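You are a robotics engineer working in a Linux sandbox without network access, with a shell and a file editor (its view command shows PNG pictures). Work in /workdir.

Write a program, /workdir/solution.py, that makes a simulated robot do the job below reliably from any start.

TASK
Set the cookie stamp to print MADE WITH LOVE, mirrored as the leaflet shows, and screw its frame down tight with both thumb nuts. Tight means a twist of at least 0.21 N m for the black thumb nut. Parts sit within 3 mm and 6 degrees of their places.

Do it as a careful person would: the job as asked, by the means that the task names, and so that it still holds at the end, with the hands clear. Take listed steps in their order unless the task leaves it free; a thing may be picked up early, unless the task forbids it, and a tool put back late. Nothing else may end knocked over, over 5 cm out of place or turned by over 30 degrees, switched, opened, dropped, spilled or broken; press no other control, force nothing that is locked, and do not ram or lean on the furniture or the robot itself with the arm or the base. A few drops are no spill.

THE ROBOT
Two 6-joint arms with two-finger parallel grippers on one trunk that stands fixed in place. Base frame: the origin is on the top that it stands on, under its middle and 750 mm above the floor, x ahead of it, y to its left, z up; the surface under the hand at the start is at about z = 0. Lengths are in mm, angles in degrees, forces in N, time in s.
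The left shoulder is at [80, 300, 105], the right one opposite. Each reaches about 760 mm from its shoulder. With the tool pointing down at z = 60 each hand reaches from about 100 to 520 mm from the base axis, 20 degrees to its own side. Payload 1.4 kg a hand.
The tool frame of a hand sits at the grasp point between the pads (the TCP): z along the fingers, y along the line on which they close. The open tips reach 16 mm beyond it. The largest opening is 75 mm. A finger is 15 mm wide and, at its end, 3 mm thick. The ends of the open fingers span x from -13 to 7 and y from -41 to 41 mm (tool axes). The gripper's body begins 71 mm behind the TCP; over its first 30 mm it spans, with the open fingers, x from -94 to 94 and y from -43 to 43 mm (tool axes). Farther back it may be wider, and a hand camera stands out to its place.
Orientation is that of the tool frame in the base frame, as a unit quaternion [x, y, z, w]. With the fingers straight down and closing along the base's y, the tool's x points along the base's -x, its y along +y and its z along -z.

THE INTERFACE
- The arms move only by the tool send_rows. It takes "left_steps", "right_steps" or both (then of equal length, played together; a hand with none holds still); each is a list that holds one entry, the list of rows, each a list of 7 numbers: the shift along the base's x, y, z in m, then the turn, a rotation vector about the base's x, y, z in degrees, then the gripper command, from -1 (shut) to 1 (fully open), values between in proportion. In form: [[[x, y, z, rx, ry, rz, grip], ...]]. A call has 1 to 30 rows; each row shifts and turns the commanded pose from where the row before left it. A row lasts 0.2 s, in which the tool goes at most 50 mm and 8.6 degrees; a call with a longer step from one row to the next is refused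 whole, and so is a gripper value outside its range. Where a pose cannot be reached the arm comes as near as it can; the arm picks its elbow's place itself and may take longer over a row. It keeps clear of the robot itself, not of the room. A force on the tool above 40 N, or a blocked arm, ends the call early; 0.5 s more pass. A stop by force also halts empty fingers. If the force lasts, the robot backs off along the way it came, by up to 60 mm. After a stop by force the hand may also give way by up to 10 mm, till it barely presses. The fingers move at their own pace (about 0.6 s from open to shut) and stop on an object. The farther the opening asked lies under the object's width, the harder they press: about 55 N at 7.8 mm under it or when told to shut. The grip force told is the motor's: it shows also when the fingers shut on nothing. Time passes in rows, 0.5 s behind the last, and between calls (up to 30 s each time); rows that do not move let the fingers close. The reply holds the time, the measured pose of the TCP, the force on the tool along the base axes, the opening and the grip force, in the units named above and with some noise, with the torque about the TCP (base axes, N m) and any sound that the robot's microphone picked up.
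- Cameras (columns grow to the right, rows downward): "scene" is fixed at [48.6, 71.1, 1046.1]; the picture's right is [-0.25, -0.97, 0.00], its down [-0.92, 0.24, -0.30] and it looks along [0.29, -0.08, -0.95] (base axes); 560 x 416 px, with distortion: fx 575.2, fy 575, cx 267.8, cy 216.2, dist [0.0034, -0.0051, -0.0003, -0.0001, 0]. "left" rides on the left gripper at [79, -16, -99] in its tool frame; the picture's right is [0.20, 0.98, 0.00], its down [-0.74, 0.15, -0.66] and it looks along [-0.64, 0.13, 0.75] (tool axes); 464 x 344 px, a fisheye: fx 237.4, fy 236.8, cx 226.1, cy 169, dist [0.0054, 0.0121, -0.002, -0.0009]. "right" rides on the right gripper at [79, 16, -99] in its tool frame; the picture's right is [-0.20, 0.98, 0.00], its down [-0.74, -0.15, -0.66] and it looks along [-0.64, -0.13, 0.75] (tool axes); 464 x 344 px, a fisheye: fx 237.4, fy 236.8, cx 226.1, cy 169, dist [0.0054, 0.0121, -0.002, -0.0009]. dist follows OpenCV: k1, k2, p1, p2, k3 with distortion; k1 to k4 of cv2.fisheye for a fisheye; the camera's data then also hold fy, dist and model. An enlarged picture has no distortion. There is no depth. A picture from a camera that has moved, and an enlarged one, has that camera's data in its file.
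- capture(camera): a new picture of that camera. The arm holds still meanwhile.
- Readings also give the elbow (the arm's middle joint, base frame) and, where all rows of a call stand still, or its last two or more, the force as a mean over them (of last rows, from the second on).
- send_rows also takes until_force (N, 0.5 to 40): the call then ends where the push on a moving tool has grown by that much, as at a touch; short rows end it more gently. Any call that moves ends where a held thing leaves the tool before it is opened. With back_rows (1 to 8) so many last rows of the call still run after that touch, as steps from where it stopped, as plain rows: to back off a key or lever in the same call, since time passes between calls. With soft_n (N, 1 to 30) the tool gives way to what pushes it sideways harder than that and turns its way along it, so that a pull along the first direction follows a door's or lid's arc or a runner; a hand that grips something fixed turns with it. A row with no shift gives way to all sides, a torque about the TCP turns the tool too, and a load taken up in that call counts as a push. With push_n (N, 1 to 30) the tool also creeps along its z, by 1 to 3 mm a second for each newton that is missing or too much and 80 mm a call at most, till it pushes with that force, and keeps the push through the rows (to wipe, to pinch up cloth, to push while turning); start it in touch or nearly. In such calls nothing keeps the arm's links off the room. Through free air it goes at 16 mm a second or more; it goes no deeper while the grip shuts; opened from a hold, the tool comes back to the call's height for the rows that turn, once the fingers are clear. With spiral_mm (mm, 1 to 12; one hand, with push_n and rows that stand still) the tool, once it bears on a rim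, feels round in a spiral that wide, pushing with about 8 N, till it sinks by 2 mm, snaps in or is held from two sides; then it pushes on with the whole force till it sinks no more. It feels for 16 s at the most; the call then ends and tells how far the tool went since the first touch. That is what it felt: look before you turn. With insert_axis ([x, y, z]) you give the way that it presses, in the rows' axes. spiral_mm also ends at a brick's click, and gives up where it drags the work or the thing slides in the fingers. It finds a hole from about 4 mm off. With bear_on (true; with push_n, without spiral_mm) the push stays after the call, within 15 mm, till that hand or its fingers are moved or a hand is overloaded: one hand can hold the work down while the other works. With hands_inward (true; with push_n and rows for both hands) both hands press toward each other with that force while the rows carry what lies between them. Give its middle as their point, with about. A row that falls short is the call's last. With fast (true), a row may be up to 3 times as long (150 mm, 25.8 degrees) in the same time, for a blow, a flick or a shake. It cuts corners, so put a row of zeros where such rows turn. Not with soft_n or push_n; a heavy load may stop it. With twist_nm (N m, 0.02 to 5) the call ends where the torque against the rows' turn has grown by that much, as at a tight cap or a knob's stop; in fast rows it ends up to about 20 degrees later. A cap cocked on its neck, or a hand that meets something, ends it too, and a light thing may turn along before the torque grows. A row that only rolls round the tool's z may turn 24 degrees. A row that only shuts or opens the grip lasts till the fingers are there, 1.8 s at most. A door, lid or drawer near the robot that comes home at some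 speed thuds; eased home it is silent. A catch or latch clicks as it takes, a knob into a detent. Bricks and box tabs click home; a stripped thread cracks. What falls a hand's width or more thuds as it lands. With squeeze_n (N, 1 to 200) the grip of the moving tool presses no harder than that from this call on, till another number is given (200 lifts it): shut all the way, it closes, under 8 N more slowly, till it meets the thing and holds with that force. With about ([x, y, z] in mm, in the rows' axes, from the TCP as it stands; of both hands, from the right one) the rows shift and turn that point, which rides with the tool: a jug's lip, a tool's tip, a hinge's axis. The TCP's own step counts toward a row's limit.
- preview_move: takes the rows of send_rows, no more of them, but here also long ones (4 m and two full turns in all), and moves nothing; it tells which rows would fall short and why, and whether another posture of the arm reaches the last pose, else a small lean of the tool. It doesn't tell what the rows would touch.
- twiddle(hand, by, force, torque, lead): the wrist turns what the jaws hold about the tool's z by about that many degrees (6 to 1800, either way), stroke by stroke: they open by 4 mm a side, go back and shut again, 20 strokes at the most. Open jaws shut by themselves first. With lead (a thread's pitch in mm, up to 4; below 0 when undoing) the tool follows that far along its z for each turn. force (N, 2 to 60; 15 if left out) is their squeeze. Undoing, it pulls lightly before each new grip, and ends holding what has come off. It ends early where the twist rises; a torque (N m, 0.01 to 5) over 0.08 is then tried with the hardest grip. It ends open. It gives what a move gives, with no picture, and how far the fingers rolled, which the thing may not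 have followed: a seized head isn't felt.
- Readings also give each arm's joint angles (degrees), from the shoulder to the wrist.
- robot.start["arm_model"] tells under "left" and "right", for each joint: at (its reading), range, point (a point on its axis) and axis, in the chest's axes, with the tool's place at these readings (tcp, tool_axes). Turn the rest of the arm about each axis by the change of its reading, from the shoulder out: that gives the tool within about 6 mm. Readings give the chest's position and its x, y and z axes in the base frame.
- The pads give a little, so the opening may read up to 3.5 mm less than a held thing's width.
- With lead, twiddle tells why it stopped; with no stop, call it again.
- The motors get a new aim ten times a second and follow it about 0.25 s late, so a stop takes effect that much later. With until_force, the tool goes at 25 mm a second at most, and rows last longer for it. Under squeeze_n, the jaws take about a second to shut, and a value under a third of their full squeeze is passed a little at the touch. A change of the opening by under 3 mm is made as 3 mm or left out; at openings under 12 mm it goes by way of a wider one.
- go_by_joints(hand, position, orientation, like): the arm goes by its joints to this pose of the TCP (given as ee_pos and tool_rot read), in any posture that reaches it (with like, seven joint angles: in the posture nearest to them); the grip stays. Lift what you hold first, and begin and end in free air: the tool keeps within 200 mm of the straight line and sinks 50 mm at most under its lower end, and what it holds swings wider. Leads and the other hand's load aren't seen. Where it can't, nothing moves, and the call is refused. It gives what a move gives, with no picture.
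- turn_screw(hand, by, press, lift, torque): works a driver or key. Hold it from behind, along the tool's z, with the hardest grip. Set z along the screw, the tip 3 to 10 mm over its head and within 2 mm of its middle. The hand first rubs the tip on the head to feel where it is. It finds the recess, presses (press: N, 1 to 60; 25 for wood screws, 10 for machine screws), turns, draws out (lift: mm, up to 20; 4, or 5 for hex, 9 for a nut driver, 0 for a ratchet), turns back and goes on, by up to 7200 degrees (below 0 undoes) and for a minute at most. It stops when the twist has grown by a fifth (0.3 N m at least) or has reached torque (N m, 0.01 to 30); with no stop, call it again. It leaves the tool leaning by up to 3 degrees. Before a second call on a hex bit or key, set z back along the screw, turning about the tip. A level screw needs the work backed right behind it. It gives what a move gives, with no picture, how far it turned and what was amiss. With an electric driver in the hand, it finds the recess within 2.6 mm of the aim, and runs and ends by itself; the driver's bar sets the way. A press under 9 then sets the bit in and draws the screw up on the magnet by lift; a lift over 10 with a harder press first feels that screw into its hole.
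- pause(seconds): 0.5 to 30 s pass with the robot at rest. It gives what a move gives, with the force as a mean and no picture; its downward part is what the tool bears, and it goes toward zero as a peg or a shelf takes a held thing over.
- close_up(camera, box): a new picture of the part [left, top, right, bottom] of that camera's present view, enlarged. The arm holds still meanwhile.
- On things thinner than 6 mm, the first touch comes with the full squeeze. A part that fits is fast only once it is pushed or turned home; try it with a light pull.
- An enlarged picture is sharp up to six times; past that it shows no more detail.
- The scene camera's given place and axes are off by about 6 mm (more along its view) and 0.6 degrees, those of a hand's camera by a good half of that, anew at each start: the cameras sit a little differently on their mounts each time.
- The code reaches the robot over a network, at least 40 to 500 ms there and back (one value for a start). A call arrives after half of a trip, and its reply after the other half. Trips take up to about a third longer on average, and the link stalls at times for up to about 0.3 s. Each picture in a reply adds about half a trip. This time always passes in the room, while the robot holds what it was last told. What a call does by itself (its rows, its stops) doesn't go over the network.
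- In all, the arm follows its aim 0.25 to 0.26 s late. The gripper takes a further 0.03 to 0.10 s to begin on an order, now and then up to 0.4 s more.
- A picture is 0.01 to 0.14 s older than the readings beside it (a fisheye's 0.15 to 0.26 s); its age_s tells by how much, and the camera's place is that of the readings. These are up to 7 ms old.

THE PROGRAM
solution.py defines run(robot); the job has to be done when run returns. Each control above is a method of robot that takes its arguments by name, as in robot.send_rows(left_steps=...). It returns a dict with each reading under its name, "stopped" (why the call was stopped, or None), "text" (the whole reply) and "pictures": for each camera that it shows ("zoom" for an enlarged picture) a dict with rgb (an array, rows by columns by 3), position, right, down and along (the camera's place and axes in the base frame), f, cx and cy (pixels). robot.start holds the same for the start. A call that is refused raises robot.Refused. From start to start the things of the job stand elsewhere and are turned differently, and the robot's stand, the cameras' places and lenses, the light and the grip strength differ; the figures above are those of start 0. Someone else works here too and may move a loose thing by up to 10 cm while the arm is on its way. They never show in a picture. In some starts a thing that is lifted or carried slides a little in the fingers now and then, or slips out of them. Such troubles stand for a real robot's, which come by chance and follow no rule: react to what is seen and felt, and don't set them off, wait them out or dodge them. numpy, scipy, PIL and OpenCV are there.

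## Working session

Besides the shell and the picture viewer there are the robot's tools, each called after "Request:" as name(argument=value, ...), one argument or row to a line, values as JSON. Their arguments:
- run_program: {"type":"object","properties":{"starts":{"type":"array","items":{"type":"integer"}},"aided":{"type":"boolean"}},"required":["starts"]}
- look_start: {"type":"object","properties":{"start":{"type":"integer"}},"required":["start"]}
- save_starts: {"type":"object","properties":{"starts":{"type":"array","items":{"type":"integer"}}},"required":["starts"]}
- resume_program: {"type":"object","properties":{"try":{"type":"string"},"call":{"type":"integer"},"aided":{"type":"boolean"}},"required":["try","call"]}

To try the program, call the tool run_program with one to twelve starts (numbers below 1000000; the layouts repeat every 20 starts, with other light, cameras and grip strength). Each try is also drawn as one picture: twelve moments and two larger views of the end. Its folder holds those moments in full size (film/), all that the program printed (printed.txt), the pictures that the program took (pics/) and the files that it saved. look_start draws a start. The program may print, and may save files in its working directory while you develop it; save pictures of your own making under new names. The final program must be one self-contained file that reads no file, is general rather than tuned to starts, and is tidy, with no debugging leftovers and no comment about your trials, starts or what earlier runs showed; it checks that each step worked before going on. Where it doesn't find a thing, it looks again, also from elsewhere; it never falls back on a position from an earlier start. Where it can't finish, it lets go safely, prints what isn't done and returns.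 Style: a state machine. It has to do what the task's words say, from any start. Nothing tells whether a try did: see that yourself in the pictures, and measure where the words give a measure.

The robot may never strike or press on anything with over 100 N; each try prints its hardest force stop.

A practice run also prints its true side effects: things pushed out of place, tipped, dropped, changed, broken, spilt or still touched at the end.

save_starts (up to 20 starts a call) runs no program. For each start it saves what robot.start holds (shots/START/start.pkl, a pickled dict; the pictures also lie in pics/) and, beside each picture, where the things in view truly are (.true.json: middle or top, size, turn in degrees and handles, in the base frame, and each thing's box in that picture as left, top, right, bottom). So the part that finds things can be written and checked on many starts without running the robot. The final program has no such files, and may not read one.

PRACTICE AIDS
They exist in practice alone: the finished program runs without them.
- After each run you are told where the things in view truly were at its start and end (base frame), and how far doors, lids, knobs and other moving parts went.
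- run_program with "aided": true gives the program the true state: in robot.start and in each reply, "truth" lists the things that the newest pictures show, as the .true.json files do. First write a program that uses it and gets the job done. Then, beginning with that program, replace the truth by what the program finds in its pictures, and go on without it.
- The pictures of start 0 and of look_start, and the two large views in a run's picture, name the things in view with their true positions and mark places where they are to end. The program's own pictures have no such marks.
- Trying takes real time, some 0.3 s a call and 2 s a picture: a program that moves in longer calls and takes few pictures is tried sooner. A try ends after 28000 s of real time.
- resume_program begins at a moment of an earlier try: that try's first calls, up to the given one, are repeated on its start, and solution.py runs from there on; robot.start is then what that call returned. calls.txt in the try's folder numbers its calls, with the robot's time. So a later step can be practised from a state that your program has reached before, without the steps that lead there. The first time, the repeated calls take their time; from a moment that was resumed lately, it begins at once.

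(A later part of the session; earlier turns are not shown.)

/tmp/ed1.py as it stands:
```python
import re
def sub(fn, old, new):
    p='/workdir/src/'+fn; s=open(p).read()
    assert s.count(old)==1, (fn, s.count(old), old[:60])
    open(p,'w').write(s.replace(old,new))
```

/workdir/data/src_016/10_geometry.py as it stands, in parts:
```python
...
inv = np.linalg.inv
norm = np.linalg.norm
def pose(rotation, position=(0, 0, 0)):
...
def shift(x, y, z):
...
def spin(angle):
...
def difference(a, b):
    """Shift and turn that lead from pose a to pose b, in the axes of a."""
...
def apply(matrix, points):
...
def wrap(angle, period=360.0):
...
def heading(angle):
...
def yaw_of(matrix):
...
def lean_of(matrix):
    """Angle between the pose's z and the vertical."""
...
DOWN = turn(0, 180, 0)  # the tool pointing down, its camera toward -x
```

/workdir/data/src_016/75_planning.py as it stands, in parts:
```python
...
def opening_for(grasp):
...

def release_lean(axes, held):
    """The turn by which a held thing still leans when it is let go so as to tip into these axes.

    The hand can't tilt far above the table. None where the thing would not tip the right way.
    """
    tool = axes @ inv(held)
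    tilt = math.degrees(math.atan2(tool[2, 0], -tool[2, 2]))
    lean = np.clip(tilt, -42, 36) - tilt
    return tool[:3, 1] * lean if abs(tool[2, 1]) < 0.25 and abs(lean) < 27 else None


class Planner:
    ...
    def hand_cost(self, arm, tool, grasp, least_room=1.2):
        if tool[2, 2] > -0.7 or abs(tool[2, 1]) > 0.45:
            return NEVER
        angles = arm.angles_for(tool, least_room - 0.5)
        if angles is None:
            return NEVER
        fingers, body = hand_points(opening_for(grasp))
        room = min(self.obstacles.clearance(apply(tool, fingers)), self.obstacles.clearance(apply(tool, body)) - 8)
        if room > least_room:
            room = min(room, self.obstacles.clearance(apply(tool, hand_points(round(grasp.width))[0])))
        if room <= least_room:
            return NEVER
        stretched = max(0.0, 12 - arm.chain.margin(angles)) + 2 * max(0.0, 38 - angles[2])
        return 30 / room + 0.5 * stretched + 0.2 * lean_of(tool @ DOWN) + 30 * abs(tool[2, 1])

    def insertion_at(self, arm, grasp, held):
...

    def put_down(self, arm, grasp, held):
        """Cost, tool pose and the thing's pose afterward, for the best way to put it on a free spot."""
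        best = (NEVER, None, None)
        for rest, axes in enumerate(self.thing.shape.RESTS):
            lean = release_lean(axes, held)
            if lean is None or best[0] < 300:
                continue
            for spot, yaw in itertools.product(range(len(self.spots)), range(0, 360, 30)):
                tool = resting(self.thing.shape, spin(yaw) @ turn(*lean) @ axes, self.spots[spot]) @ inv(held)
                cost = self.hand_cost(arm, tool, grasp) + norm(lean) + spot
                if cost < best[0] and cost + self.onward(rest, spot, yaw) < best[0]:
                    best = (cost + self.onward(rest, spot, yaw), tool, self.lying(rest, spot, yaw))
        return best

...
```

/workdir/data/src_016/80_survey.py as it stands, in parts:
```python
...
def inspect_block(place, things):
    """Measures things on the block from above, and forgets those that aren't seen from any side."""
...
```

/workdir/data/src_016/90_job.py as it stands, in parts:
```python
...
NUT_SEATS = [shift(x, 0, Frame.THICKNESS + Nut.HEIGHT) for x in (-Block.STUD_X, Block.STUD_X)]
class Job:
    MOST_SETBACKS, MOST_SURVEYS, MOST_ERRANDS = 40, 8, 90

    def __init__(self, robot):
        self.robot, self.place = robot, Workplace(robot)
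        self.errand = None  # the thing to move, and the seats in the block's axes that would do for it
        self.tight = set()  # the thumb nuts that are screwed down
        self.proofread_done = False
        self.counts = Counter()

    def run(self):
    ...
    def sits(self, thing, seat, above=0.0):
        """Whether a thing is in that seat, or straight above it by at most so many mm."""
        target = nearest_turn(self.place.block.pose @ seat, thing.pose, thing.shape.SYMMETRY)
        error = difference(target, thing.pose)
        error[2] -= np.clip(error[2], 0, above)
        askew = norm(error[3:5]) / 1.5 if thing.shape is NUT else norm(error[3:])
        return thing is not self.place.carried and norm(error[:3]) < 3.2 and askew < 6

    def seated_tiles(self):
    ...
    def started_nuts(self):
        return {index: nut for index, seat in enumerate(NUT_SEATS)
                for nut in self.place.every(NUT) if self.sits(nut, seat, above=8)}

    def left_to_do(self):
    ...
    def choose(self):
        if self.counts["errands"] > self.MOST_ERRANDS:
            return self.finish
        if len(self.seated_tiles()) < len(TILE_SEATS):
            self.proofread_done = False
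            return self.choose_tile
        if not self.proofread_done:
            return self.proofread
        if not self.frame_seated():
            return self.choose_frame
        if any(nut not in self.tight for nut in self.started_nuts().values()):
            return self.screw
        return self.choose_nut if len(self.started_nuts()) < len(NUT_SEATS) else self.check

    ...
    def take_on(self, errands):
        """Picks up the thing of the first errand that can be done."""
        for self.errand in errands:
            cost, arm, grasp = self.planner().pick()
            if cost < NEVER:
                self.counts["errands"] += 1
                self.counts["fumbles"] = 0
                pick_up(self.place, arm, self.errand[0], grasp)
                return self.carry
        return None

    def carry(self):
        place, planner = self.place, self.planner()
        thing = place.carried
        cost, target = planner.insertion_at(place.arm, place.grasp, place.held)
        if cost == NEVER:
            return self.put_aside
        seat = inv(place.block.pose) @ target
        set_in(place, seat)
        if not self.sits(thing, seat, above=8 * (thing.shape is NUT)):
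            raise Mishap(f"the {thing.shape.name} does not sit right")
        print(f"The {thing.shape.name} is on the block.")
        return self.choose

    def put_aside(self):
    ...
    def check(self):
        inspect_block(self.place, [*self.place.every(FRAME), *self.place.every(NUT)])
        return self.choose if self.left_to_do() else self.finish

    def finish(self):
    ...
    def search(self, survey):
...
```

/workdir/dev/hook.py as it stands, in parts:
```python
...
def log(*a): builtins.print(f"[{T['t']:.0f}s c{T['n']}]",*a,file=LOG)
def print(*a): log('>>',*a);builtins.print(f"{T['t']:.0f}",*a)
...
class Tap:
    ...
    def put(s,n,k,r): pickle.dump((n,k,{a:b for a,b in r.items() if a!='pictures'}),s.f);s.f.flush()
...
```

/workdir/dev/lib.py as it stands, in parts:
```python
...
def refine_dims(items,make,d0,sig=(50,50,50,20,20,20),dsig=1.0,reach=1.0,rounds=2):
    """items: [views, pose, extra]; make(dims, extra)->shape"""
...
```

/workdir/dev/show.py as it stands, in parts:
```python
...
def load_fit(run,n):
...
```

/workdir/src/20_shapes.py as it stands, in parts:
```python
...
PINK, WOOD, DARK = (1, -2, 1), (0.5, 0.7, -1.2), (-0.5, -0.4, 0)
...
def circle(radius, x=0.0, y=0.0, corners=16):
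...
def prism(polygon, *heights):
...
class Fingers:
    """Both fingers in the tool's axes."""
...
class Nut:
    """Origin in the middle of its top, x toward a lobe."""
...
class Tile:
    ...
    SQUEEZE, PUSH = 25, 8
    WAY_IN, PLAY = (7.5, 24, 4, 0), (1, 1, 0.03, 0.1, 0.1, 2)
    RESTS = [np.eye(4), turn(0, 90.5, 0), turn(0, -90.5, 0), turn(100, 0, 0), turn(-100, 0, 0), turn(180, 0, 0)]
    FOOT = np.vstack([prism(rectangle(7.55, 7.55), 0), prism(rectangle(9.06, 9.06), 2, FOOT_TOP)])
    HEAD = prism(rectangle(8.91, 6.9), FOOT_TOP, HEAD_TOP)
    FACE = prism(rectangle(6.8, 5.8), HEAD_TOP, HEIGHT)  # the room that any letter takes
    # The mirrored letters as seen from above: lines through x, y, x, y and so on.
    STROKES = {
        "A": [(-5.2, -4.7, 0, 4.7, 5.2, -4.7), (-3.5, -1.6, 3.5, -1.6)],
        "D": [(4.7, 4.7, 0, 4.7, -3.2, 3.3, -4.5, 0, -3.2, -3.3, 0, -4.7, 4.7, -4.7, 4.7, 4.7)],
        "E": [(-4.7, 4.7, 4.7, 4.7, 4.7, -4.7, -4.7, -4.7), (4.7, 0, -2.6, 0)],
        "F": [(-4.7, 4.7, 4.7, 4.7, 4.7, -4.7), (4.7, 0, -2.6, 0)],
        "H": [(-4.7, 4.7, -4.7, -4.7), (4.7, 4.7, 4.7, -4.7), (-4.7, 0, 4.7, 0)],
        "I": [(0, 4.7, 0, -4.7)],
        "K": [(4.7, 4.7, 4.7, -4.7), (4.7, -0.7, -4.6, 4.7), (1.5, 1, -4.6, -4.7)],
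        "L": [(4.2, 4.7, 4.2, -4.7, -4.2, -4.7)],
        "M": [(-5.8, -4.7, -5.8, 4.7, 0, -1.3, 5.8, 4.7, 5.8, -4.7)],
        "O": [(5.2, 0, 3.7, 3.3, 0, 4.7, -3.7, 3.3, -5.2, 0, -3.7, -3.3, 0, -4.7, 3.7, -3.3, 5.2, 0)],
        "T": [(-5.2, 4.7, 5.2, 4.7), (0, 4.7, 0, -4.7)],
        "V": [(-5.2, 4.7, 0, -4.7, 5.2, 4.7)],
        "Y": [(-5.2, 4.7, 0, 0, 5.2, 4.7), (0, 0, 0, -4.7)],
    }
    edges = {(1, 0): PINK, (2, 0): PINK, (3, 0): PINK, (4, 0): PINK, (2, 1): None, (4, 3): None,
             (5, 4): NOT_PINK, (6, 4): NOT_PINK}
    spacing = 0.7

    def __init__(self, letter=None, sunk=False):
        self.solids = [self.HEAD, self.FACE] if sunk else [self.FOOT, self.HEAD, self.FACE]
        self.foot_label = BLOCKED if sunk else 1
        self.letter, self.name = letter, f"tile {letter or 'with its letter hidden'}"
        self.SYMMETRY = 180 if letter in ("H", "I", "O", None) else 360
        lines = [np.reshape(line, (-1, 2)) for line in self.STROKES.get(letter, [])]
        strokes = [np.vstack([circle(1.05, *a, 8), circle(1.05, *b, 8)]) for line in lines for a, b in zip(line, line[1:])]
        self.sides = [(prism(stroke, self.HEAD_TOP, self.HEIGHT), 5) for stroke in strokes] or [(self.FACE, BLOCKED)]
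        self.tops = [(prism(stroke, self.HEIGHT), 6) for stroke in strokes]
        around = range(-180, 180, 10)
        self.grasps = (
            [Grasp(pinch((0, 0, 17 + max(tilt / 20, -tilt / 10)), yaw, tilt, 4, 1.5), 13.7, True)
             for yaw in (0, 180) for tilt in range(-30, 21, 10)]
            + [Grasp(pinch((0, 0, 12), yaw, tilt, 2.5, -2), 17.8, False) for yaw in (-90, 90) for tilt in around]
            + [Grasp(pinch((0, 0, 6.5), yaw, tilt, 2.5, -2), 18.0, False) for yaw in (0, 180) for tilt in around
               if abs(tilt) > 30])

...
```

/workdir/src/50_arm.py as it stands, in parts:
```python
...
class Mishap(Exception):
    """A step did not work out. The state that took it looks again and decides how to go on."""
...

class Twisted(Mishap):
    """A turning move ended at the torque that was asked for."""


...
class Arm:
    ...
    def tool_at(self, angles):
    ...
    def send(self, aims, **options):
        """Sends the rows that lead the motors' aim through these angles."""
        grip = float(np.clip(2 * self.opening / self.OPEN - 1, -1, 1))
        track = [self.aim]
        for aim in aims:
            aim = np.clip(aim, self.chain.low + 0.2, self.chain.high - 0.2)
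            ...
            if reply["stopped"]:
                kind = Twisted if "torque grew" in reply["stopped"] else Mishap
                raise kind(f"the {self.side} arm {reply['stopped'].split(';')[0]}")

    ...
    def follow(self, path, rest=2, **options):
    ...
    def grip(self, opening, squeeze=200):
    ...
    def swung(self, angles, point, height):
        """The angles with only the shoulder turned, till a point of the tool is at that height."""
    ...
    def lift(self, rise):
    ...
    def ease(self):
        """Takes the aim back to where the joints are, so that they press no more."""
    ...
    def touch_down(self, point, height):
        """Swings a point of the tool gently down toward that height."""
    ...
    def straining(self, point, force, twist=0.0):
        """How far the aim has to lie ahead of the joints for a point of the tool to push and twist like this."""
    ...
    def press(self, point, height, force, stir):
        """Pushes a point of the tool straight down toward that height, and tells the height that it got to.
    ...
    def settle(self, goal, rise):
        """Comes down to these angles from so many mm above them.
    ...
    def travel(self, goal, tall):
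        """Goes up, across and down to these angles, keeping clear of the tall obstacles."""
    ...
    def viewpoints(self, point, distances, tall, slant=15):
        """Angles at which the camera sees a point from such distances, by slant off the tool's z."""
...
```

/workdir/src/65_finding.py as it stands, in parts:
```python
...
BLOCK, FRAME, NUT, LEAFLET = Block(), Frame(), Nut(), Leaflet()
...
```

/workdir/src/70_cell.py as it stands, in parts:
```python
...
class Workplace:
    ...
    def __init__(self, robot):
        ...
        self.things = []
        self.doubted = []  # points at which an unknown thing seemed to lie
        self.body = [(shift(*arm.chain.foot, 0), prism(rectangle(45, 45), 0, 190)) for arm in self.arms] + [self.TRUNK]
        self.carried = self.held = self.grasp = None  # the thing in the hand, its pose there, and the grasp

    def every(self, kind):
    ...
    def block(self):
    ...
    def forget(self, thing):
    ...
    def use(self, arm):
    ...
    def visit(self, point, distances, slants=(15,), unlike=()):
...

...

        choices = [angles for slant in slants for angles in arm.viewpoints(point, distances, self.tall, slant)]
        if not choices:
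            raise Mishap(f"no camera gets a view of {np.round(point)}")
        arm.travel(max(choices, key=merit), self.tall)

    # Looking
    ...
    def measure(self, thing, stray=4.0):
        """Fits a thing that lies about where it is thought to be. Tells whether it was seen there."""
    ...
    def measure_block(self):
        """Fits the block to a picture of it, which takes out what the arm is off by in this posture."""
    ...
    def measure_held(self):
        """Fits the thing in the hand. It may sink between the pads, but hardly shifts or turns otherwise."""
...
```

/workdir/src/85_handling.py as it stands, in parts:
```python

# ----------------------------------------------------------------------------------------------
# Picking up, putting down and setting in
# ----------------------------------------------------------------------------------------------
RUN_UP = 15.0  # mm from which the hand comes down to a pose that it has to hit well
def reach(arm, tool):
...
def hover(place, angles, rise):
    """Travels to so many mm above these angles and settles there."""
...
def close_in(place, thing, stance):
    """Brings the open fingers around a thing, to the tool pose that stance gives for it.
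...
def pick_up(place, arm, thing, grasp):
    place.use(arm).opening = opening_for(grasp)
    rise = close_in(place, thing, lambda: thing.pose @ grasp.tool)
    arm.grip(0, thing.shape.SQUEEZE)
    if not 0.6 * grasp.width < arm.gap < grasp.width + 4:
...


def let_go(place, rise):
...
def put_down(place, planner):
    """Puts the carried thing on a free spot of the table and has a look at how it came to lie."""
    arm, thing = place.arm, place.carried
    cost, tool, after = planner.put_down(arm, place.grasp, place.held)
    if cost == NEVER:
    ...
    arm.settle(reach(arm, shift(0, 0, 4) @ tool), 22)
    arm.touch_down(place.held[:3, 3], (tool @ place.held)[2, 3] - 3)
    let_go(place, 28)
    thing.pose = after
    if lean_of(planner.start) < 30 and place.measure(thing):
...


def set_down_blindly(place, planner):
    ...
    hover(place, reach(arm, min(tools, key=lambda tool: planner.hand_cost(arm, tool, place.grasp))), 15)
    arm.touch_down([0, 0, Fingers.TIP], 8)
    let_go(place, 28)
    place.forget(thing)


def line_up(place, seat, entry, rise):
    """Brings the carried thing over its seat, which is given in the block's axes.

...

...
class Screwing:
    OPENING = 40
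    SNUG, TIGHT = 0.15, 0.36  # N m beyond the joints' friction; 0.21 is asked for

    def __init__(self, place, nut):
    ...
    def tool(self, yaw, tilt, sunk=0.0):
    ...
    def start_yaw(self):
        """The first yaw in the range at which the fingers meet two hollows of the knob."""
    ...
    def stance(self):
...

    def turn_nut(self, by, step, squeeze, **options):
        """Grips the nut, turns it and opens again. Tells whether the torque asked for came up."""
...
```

```bash
cd /workdir; cat > dev/a_let.py <<'EOF'
import sys; sys.path.insert(0,'/workdir/dev')
from show import *
import re,collections,io,contextlib
by=collections.defaultdict(list)
for run in ['016_start1','016_start3','016_start5','016_start6','016_start9','016_start18']:
    L=open(f'/workdir/runs/{run}/log.txt').read().split('\n');n=collections.Counter()
    for i,l in enumerate(L):
        m=re.search(r'fit#(\d+) tile (\w) ([\d.]+)/(\d+) \[\s*(\S+)\s+(\S+)\s+(\S+?)\s*\]',l)
        if m and int(m[4])>190 and float(m[3])>.85 and float(m[7])<8 and n[m[2]]<2:
            vs,sh,P,_,_=load_fit(run,m[1]);n[m[2]]+=1;by[m[2]].append([vs,P,None])
class T2(Tile):
    def __init__(s,letter,d):
        s.foot_label=1
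        lines=[np.reshape(line,(-1,2))*d[:2]/4.7+d[3:5] for line in s.STROKES[letter]]
        st=[np.vstack([circle(d[2],*a,8),circle(d[2],*b,8)]) for line in lines for a,b in zip(line,line[1:])]
        s.sides=[(prism(x,s.HEAD_TOP,s.HEIGHT),5) for x in st];s.tops=[(prism(x,s.HEIGHT),6) for x in st]
for l,items in sorted(by.items()):
    with contextlib.redirect_stdout(io.StringIO()): d=refine_dims(items,lambda d,e:T2(l,d),[4.7,4.7,1.05,0,0],dsig=.3,reach=.6,rounds=2)
    print(l,len(items),d,flush=True)
EOF
timeout 550 python dev/a_let.py
```

```text
A 11 [4.65 4.81 1.03 0.04 0.01]
D 8 [ 4.6   4.73  1.07  0.05 -0.02]
E 10 [4.59 4.81 1.03 0.02 0.02]
F 1 [4.64 4.84 1.   0.05 0.05]
H 6 [ 4.58  4.79  0.96 -0.03 -0.03]
I 6 [ 4.7   4.85  0.94  0.02 -0.07]
K 4 [ 4.69  4.78  0.98  0.04 -0.02]
L 5 [ 4.69  4.8   1.   -0.19 -0.01]
M 10 [ 4.69  4.76  1.03  0.05 -0.05]
O 4 [ 4.66  4.79  1.12 -0.02  0.06]
T 7 [ 4.5   4.79  1.02  0.02 -0.05]
V 7 [ 4.67  4.8   1.02  0.04 -0.  ]
Y 2 [ 4.74  4.8   1.02 -0.12  0.12]
```

```bash
cd /workdir; cat > /tmp/e.py <<'EOF'
exec(open('/tmp/ed1.py').read())
s=open('/workdir/src/20_shapes.py').read()
a=s.index('        "A": [(-5.2');b=s.index('    }\n    edges = {(1, 0): PINK')
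s=s[:a]+'''        "A": [(-5.15, -4.8, 0, 4.8, 5.15, -4.8), (-3.5, -1.6, 3.5, -1.6)],
        "D": [(4.6, 4.8, 0, 4.8, -3.1, 3.3, -4.4, 0, -3.1, -3.3, 0, -4.8, 4.6, -4.8, 4.6, 4.8)],
        "E": [(-4.6, 4.8, 4.6, 4.8, 4.6, -4.8, -4.6, -4.8), (4.6, 0, -2.55, 0)],
        "F": [(-4.6, 4.8, 4.6, 4.8, 4.6, -4.8), (4.6, 0, -2.55, 0)],
        "H": [(-4.6, 4.8, -4.6, -4.8), (4.6, 4.8, 4.6, -4.8), (-4.6, 0, 4.6, 0)],
        "I": [(0, 4.8, 0, -4.8)],
        "K": [(4.65, 4.8, 4.65, -4.8), (4.65, -0.7, -4.6, 4.8), (1.5, 1, -4.6, -4.8)],
        "L": [(4, 4.8, 4, -4.8, -4.4, -4.8)],
        "M": [(-5.8, -4.8, -5.8, 4.8, 0, -1.35, 5.8, 4.8, 5.8, -4.8)],
        "O": [(5.2, 0, 3.7, 3.4, 0, 4.8, -3.7, 3.4, -5.2, 0, -3.7, -3.4, 0, -4.8, 3.7, -3.4, 5.2, 0)],
        "T": [(-5, 4.8, 5, 4.8), (0, 4.8, 0, -4.8)],
        "V": [(-5.15, 4.8, 0, -4.8, 5.15, 4.8)],
        "Y": [(-5.15, 4.8, 0, 0, 5.15, 4.8), (0, 0, 0, -4.8)],
'''+s[b:]
s=s.replace('circle(1.05, *a, 8), circle(1.05, *b, 8)','circle(1.03, *a, 8), circle(1.03, *b, 8)')
open('/workdir/src/20_shapes.py','w').write(s)

# --- handling
s=open('/workdir/src/85_handling.py').read()
a=s.index('def line_up(');b=s.index('# ----------------------------------------------------------------------------------------------\n# Screwing')
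s=s[:a]+'''def line_up(place, seat, entry, rise, aside):
    """Brings the carried thing over its seat, which is given in the block's axes.

    It enters so many mm above the seat. Only the shoulder has to turn from here to there, so the
    other joints, which can't make small moves, stay as they are. The camera is least sure of
    distances, so the thing is aimed so many mm aside along its view.
    """
    arm = place.arm

    def gate():
        return shift(*aside * heading(yaw_of(arm.tool)) + [0, 0, entry]) @ place.block.pose @ seat

    def entering(angles, height=0.0):
        return arm.swung(angles, place.held[:3, 3], gate()[2, 3] + height)

    hover(place, reach(arm, gate() @ inv(place.held)), rise)
    place.measure_held()
    place.measure_block()
    probes = np.vstack(place.carried.shape.solids)
    for attempt in range(7):
        arm.settle(entering(reach(arm, gate() @ inv(place.held)), 7), RUN_UP)
        place.measure_block()
        landing = arm.tool_at(entering(arm.angles + arm.play)) @ place.held
        if norm((apply(landing, probes) - apply(gate(), probes))[:, :2], axis=1).max() < 1.0 + 0.2 * attempt:
            return
    raise Mishap(f"the {place.carried.shape.name} could not be lined up")


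def set_in(place, seat):
    """Lowers the carried thing into its seat, and lets go only once it has sunk in."""
    arm, thing = place.arm, place.carried
    entry, rise, inside, home = thing.shape.WAY_IN
    for aside in (0, 1.3, -1.3, 2.4, -2.4):
        line_up(place, seat, entry, rise, aside)
        floor, origin = (place.block.pose @ seat)[2, 3], place.held[:3, 3]
        arm.touch_down(origin, floor + entry - 5)
        if any(arm.press(origin, floor + home, thing.shape.PUSH, stir) < floor + inside for stir in (False, True)):
            break
    else:
        raise Mishap(f"the {thing.shape.name} does not go in")
    let_go(place, 26)
    thing.pose = place.block.pose @ shift(0, 0, home) @ seat
    if thing.shape is NUT:
        thing.pose = thing.pose @ spin(yaw_of(inv(thing.pose) @ arm.tool @ inv(place.grasp.tool)))
    place.measure_block()
    if not place.measure(thing, 2.0):
        place.forget(thing)
        raise Mishap(f"the {thing.shape.name} is not seen in its place")


'''+s[b:]
s=s.replace('''    if thing.shape is NUT:
        thing.pose = thing.pose @ spin(yaw_of(inv(thing.pose) @ arm.tool @ inv(place.grasp.tool)))
''','')
s=s.replace('''    arm.touch_down(place.held[:3, 3], (tool @ place.held)[2, 3] - 3)
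    let_go''','''    arm.touch_down(place.held[:3, 3], (tool @ place.held)[2, 3] - 3)
    arm.ease()
    let_go''').replace('''    arm.touch_down([0, 0, Fingers.TIP], 8)
''','''    arm.touch_down([0, 0, Fingers.TIP], 8)
    arm.ease()
''')
open('/workdir/src/85_handling.py','w').write(s)
EOF
python /tmp/e.py; python dev/a_bias2.py | head -16; grep -h "STROKE\|SCREW" runs/016_start5/log.txt | cut -c1-190 | sed -n '1,22p'
```

```text
E 11 -0.44 +- 0.92
D 6 -0.00 +- 0.39
A 6 0.19 +- 0.92
M 9 0.02 +- 0.65
H 6 1.12 +- 0.92
T 6 0.83 +- 0.89
I 4 0.87 +- 0.97
V 4 -0.28 +- 0.94
O 4 -0.92 +- 0.53
L 4 -0.18 +- 0.54
016_start1 13 -0.04 +- 1.05
016_start3 6 0.73 +- 0.37
016_start5 12 -0.62 +- 0.82
016_start6 14 0.01 +- 0.95
016_start9 12 0.78 +- 0.81
016_start18 3 0.10 +- 0.36
[3616s c1682] SCREW right 0 -245 -425
[3644s c1692]   STROKE 135 of 136 False h 6.1 {'twist_nm': 0.15} [3.3, 1.4, -0.1] [0.0, -0.1, 0.04] block -49.7 [329.8 -22.6]
[3674s c1704]   STROKE 179 of 180 False h 5.5 {'twist_nm': 0.15} [2.9, 1.3, 1.0] [0.02, -0.11, 0.06] block -49.6 [330.  -22.2]
[3694s c1711]   STROKE 179 of 180 False h 5.5 {'twist_nm': 0.15} [3.1, 1.1, 1.9] [0.05, -0.15, 0.04] block -49.7 [329.4 -21.2]
[3714s c1718]   STROKE 180 of 181 False h 4.6 {'twist_nm': 0.15} [3.3, 2.5, 2.1] [-0.03, -0.07, 0.04] block -49.6 [329.5 -21.1]
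[3734s c1725]   STROKE 179 of 180 False h 4.6 {'twist_nm': 0.15} [3.2, 2.6, 1.3] [0.0, -0.08, 0.06] block -49.7 [329.4 -21.2]
[3757s c1732]   STROKE 180 of 181 False h 3.9 {'twist_nm': 0.15} [3.8, 1.9, 0.8] [0.04, -0.05, 0.07] block -49.7 [329.2 -21.1]
[3778s c1739]   STROKE 179 of 180 False h 3.1 {'twist_nm': 0.15} [3.3, 1.5, 1.5] [0.02, -0.09, 0.04] block -49.6 [329.  -20.9]
[3799s c1746]   STROKE 179 of 180 False h 2.7 {'twist_nm': 0.15} [3.5, 1.1, 1.4] [-0.03, -0.15, 0.06] block -49.8 [329.1 -21.4]
[3820s c1753]   STROKE 179 of 180 False h 2.3 {'twist_nm': 0.15} [3.5, 0.8, 1.0] [-0.05, -0.16, 0.03] block -49.8 [329.2 -21. ]
[3840s c1760]   STROKE 180 of 180 False h 1.5 {'twist_nm': 0.15} [4.0, 1.8, 0.6] [-0.05, -0.1, 0.12] block -49.8 [329.2 -21.2]
[3862s c1767]   STROKE 180 of 180 False h 0.0 {'twist_nm': 0.15} [3.2, 2.4, 1.6] [-0.11, -0.11, 0.02] block -49.7 [328.9 -21.2]
[3883s c1774]   STROKE 179 of 180 False h -0.5 {'twist_nm': 0.15} [3.5, 1.8, 1.5] [-0.03, -0.17, 0.07] block -49.8 [329.2 -21. ]
[3910s c1786] SCREW right 0 -225 -405
[3933s c1795]   STROKE 5 of 161 True h -0.6 {'twist_nm': 0.15} [2.6, 4.0, 3.0] [-0.09, 0.0, -0.28] block -50.4 [328.1 -22.3]
[3962s c1808]   STROKE 31 of 36 False h -1.0 {'twist_nm': 0.36, 'push_n': 8} [-3.1, -1.1, 9.4] [-0.25, 0.2, 0.76] block -50.6 [328.6 -22.3]
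[4021s c1831] SCREW right 0 -225 -405
[4051s c1842]   STROKE 6 of 127 True h 0.5 {'twist_nm': 0.15} [3.2, 3.8, 2.5] [-0.04, 0.02, -0.03] block -50.6 [328. -22.]
[4078s c1854]   STROKE 18 of 36 True h 0.7 {'twist_nm': 0.36, 'push_n': 8} [0.4, 1.4, 2.5] [-0.02, 0.11, -0.04] block -50.6 [327.8 -22.1]
[4628s c2162] SCREW left 0 -315 -495
[4658s c2172]   STROKE 173 of 173 False h 5.8 {'twist_nm': 0.15} [1.2, -3.9, 2.7] [0.03, -0.01, 0.06] block -51.5 [328.1 -21. ]
[4680s c2179]   STROKE 179 of 180 False h 5.7 {'twist_nm': 0.15} [1.9, -2.8, 2.6] [0.0, 0.05, 0.07] block -51.3 [328.7 -20.5]
```

```bash
cd /workdir; grep -h "call send_rows" runs/016_*/log.txt | sed 's/^[^]]*]//' | sed 's/[0-9.]\+/N/g' | cut -c1-200 | sort | uniq -c | sort -rn | head -12; grep -h ">> Setback" runs/016_*/log.txt | sed 's/^[^]]*]//; s/tile [A-Z]/tile/' | cut -c1-90| sort | uniq -c | sort -rn | head -20
```

```text
      6    call send_rows stopped in row N (left hand): the torque grew by the amount asked; the commanded pose is now the measured one ['stopped in row N (left hand): the torque grew by the amount asked; the
      3    call send_rows stopped in row N (right hand): the torque grew by the amount asked; the commanded pose is now the measured one ['stopped in row N (right hand): the torque grew by the amount asked; t
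      2    call send_rows stopped in row N (right hand): the held thing left the tool; the commanded pose is now the measured one ['stopped in row N (right hand): the held thing left the tool; the commanded p
      1    call send_rows stopped in row N (left hand): the force on the tool passed its limit at N N (the readings are from after the stop); the commanded pose is now the measured one ['stopped in row N (lef
     23  >> Setback: the tile does not go in.
     10  >> Setback: the thumb nut does not get tight.
      9  >> Setback: the tile does not sit right.
      5  >> Setback: the thumb nut needs another grasp.
      4  >> Setback: the thumb nut does not go in.
      3  >> Setback: the thumb nut is not where it was put.
      2  >> Setback: the tile needs another grasp.
      2  >> Setback: the tile could not be lined up.
      2  >> Setback: the fingers do not get around the thumb nut.
      1  >> Setback: the tile is not seen in the fingers.
      1  >> Setback: the thumb nut is not where it was.
      1  >> Setback: the right arm stopped in row 9 (right hand): the held thing left the tool.
      1  >> Setback: the right arm stopped in row 20 (right hand): the held thing left the tool.
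      1  >> Setback: the left arm stopped in row 1 (left hand): the force on the tool passed its l
      1  >> Setback: the frame is not seen in the fingers.
      1  >> Setback: the frame does not sit right.
      1  >> Setback: the block is not where it was.
      1  >> Setback: something lies where the table was free.
      1  >> Setback: no camera gets a view of [ 104. -334.   14.].
      1  >> Setback: no camera gets a view of [ 101. -355.   14.].
```

```bash
cd /workdir; cat > /tmp/e.py <<'EOF'
exec(open('/tmp/ed1.py').read())
sub('50_arm.py','''class Twisted(Mishap):
    """A turning move ended at the torque that was asked for."""
''','''class Stopped(Mishap):
    """A move ended early: at a force or a torque, or as the fingers lost their hold."""
''')
sub('50_arm.py','''                kind = Twisted if "torque grew" in reply["stopped"] else Mishap
                raise kind(f"the''','''                raise Stopped(f"the''')
s=open('/workdir/src/85_handling.py').read()
a=s.index('    def turn_nut(')
s=s[:a]+'''    def take_hold(self, squeeze, by, step):
        """Grips the nut, and returns the arm's angles for turning it by so many degrees."""
        arm = self.arm
        axis = apply(inv(arm.tool), self.nut.pose[:3, 3]) * [1, 0, 1]
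        arm.grip(0, squeeze)
        if abs(arm.gap - Nut.WIDTH) > 5:
            raise Mishap("the fingers missed the thumb nut")
        centre = apply(arm.tool, axis)
        return [reach(arm, shift(*centre - [0, 0, 2]) @ spin(-angle) @ shift(*-centre) @ arm.tool)
                for angle in np.linspace(0, by, math.ceil(by / step) + 1)[1:]]

    def stroke(self):
        """Turns the nut through the whole range with a light grip. Tells whether it resisted."""
        try:
            self.arm.follow(self.take_hold(8, self.start_yaw() - self.last, 7.5), rest=1, twist_nm=self.SNUG)
        except Stopped:
            return True
        return False

    def tighten(self, weight):
        """Turns the nut on step by step, bearing down so that the block stays put. Tells whether it got tight."""
        arm = self.arm
        path = self.take_hold(200, 35, 4)
        bearing_down = arm.straining([0, 0, 0], [0, 0, -weight])
        arm.send([arm.angles + share * bearing_down for share in (0.5, 1, 1)])
        for angles in path:
            arm.send([angles + bearing_down] * 2)
            if arm.reply[f"{arm.side}_ft_torque"][2] > self.TIGHT:
                return True
        return False

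    def let_go(self, start):
        """Opens the fingers, and tells by how much they have turned since that tool pose."""
        turned = wrap(yaw_of(start) - yaw_of(self.arm.tool) - 90) + 90
        self.nut.pose = self.nut.pose @ spin(-turned)
        self.arm.ease()
        self.arm.grip(self.OPENING)
        return turned

    def go_back(self, yaw):
        """Takes the open fingers from this yaw back around the nut, and looks at it."""
        arm, place, goal = self.arm, self.place, self.start_yaw()
        arm.follow([reach(arm, self.tool(angle, self.tilt))
                    for angle in np.linspace(yaw, goal, math.ceil(abs(goal - yaw) / 7.5) + 2)[1:]], rest=1)
        place.measure_block()
        if not place.measure(self.nut, 2.0) or norm(difference(arm.tool, self.stance())[:3]) > 4:
            close_in(place, self.nut, self.stance)

    def run(self):
        self.place.use(self.arm).opening = self.OPENING
        close_in(self.place, self.nut, self.stance)
        resisted, stalls, turns = False, 0, 0.0
        while stalls < 6 and turns < (12 if self.height < 4.5 else 5):
            yaw, start, tight = self.start_yaw(), self.arm.tool, False
            if resisted and self.height < 2.5:
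                tight, resisted = self.tighten(12 + 2 * stalls), False
            else:
                resisted = self.stroke()
            turned = self.let_go(start)
            if tight:
                self.arm.lift(26)
                return
            self.go_back(yaw - turned)
            stalls, turns = stalls + resisted, turns + turned / 360
        raise Mishap("the thumb nut does not get tight")
'''
s=s.replace('''    SNUG, TIGHT = 0.15, 0.36  # N m beyond the joints' friction; 0.21 is asked for
''','''    SNUG = 0.15  # N m by which the torque grows where a light stroke ends
    TIGHT = 0.48  # N m as read, which leaves well over the 0.21 asked for after the joints' friction
''')
s=s.replace("planner.put_down(arm, place.grasp, place.held)","planner.put_down(arm, place.grasp, place.held, most_lean=32)")
s=s.replace('''    place.use(arm).opening = opening_for(grasp)
''','''    place.use(arm).opening = opening_for(grasp)
    place.tried[arm, grasp] += 1
''')
open('/workdir/src/85_handling.py','w').write(s)

sub('75_planning.py','def release_lean(axes, held):','def release_lean(axes, held, most_lean=22):')
sub('75_planning.py','abs(lean) < 27','abs(lean) < most_lean')
sub('75_planning.py','def put_down(self, arm, grasp, held):','def put_down(self, arm, grasp, held, most_lean=22):')
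sub('75_planning.py','lean = release_lean(axes, held)','lean = release_lean(axes, held, most_lean)')
sub('75_planning.py','''        return 30 / room + 0.5 * stretched + 0.2 * lean_of(tool @ DOWN) + 30 * abs(tool[2, 1])
''','''        askew = 0.2 * lean_of(tool @ DOWN) + 30 * abs(tool[2, 1])
        return 30 / room + 0.5 * stretched + askew + 5 * self.place.tried[arm, grasp]
''')
sub('70_cell.py','''        self.body = [(shift''','''        self.tried = Counter()  # how often an arm has used a grasp since a part last went in
        self.body = [(shift''')
sub('70_cell.py','''        choices = [angles for slant in slants for angles in arm.viewpoints(point, distances, self.tall, slant)]
        if not choices:
            raise Mishap(f"no camera gets a view of {np.round(point)}")
        arm.travel(max(choices, key=merit), self.tall)
''','''        for target in np.linspace(point, [300, arm.chain.foot[1] / 2, 0], 8):
            choices = [angles for slant in slants for angles in arm.viewpoints(target, distances, self.tall, slant)]
            if choices:
                return arm.travel(max(choices, key=merit), self.tall)
        raise Mishap(f"no camera gets a view of {np.round(point)}")
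''')
sub('90_job.py','''        error[2] -= np.clip(error[2], 0, above)
        askew = norm(error[3:5]) / 1.5 if thing.shape is NUT else norm(error[3:])
        return thing is not self.place.carried and norm(error[:3]) < 3.2 and askew < 6
''','''        askew = norm(error[3:5]) / 1.5 if thing.shape is NUT else norm(error[3:])
        return thing is not self.place.carried and norm(error[:2]) < 3 and -4 < error[2] < above + 4 and askew < 7
''')
sub('90_job.py','sits(nut, seat, above=8)','sits(nut, seat, above=6)')
sub('90_job.py','above=8 * (thing','above=6 * (thing')
sub('90_job.py','''        print(f"The {thing.shape.name} is on the block.")
''','''        print(f"The {thing.shape.name} is on the block.")
        place.tried.clear()
''')
sub('90_job.py','''        inspect_block(self.place, [*self.place.every(FRAME), *self.place.every(NUT)])
        return self.choose if self.left_to_do() else self.finish
''','''        """The nuts can only be all the way down if the frame and the tiles are, too."""
        inspect_block(self.place, self.place.every(NUT))
        self.tight = {nut for nut in self.tight if any(self.sits(nut, seat) for seat in NUT_SEATS)}
        return self.choose if self.left_to_do() else self.finish
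''')
sub('90_job.py','''    MOST_SETBACKS, MOST_SURVEYS, MOST_ERRANDS = 40, 8, 90
''','''    MOST_SETBACKS, MOST_SURVEYS, MOST_SECONDS = 40, 8, 6000
''')
sub('90_job.py','''        if self.counts["errands"] > self.MOST_ERRANDS:
''','''        if max(arm.reply["time"] for arm in self.place.arms) > self.MOST_SECONDS:
''')
sub('90_job.py','''                self.counts["errands"] += 1
''','')
EOF
python /tmp/e.py; cat dev/t_plan.py | head -70
```

```text
from lib import *
import glob
class FakeRobot:
    def __init__(s,k): s.start=pickle.load(open(f'/workdir/shots/{k}/start.pkl','rb'))
def truth_of(k):
    seen={}
    for f in glob.glob(f'/workdir/shots/{k}/pics/*.true.json'):
        for t in json.load(open(f))['things']: seen[tuple(t['centre'])]=t
    return list(seen.values())
def build(k):
    w=Workplace(FakeRobot(k))
    for t in truth_of(k):
        n=t['name'];c=np.array(t['centre']);z0=t['foot_top_z'][0]
        if 'block' in n: w.things.insert(0,Thing(BLOCK,nearest_turn(shift(*c[:2],28)@spin(t['yaw']),spin(-90),180)))
        elif 'tile' in n:
            ax=spin(t['yaw'])@Tile.RESTS[{0:0,90:1,99:3}.get(t['tilt'],3)]
            w.things.append(Thing(TILES[n[7].upper()],resting(TILES[None],ax,[c[0],c[1],max(z0,0)])))
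        elif 'frame' in n: w.things.append(Thing(FRAME,shift(*c[:2],12)@spin(t['yaw'])))
        elif 'nut' in n: w.things.append(Thing(NUT,shift(*c)@spin(t['yaw'])@turn(t['tilt'],0,0)@shift(0,0,7.5)))
    return w
if __name__=='__main__':
  for k in map(int,sys.argv[1:]) if sys.argv[1:] else range(20):
    w=build(k);B=w.block.pose;out=[];t0=time.time()
    def go(th,tg):
        log=''
        for it in range(4):
            p=Planner(w,th,tg);c,a,g=p.pick()
            if c==NEVER: return log+'X!!'
            ci,T=p.insertion_at(a,g,inv(g.tool))
            cd=p.direct(th.pose)[0]
            if ci<NEVER and cd==c: th.pose=T;return log+a.side[0].upper()+str(round(c))
            c2,tool,after=p.put_down(a,g,inv(g.tool));th.pose=after;log+=a.side[0]
        return log+'LOOP!!'
    done=[]
    for (x,y),l in zip(Block.POCKETS,'EDAMHTIWEVOL'):
        cand=[t for t in w.every(Tile) if t.shape.letter==l.replace('W','M') and t not in done]
        if not cand: out.append(l+'?');continue
        th=cand[0];done.append(th)
        out.append(go(th,[B@shift(x,y,-9)@spin(a+180*(l=='W')) for a in range(0,360,th.shape.SYMMETRY)]))
    if w.one(FRAME): out.append('F:'+go(w.one(FRAME),[B@shift(0,0,2)@spin(a) for a in(0,180)]))
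    for n,seat in zip(w.every(NUT),NUT_SEATS):
        out.append('N:'+go(n,[B@seat@spin(a) for a in range(0,360,30)]))
        n.pose=B@shift(0,0,6)@seat
        try: s=Screwing(w,n);out.append(f'({s.arm.side[0]}{s.tilt},{s.first-s.last})')
        except Mishap: out.append('NOSCREW!!')
        n.pose=B@seat
    print(k,' '.join(out),round(time.time()-t0,1),flush=True)
```

```bash
cd /workdir; (timeout 900 python dev/t_plan.py > data/plan.txt 2>&1 &) ; for r in 1 3 5 6 9 18; do echo "== $r"; grep -B0 "fit#[0-9]* thumb nut" runs/016_start$r/log.txt | head -0; python - <<EOF
import re,pickle
out=[]
for l in open('/workdir/runs/016_start$r/log.txt'):
    m=re.search(r'fit#(\d+) thumb nut ([\d.]+)/.*lean ([\d.]+)',l)
    if m and len(pickle.load(open(f'/workdir/runs/016_start$r/fits/{m[1]}.pkl','rb'))[0])>1: out.append(f'{m[1]}:{m[2]}/{float(m[3]):.0f}')
print(*out)
EOF
done; python dev/show.py a.png 016_start9:57,66,69 016_start5:437 016_start6:48 016_start18:43
```

```text
== 1
48:0.98/176 49:0.40/79 50:0.00/0 51:0.06/89 52:0.04/42 56:0.42/64 57:0.37/47 58:0.93/1 443:1.00/179 524:0.87/87 527:0.92/90 530:0.87/90 533:0.92/180 536:0.95/90 539:0.90/90 542:0.92/92 545:0.94/90 548:0.92/90 551:0.93/90 554:0.93/90 557:0.92/90 560:0.93/90 563:0.94/90 566:0.91/90 569:0.93/90 572:0.92/90 575:0.92/90 578:0.92/90 581:0.94/90 584:0.92/90 587:0.93/90 590:0.90/90 593:0.91/90 596:0.93/90 599:0.91/90 602:0.91/90 605:0.92/90 608:0.90/90 611:0.94/90 614:0.92/90 617:0.92/90 620:0.95/90 623:0.93/90 626:0.93/90 629:0.92/90 632:0.92/90 635:0.93/90 638:0.92/90 641:0.93/90 644:0.92/90 647:0.93/90 650:0.92/90 653:0.93/90 656:0.93/90 659:0.93/90 662:0.92/90 665:0.94/90 668:0.91/90 671:0.94/90 674:0.93/90 677:0.91/90 680:0.91/90 683:0.93/90 686:0.92/90 689:0.93/90 692:0.93/90 695:0.93/90 698:0.93/90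 701:0.71/95 704:0.96/179 707:0.86/86
== 3
43:0.95/176 44:0.98/179
== 5
47:0.98/174 48:0.92/179 437:0.71/91 441:0.99/177 444:0.98/178 448:0.17/101 452:0.42/97 453:0.85/176 456:0.96/90 459:0.29/92 463:0.40/81 464:0.02/41 465:0.90/179 468:0.89/1 471:0.15/85 477:0.41/72 478:0.85/3
== 6
48:0.87/49 49:0.39/118 50:0.03/88 51:0.02/41 52:0.00/0 53:0.27/78 54:0.33/52 55:0.41/72 56:0.22/69 527:0.97/178
== 9
57:0.98/176 58:0.36/67 59:0.30/88 60:0.21/164 61:0.33/72 62:0.25/120 66:0.38/172 67:0.40/64 68:0.43/79 69:0.47/87 252:1.00/179 258:0.35/97 259:0.00/0 260:0.43/56 263:0.77/84 267:0.94/175 270:0.89/172 273:0.95/177 276:1.00/178 279:0.89/6 364:0.81/47
== 18
43:0.79/101 44:0.25/77 45:0.30/54 46:0.44/72 47:0.98/176
```

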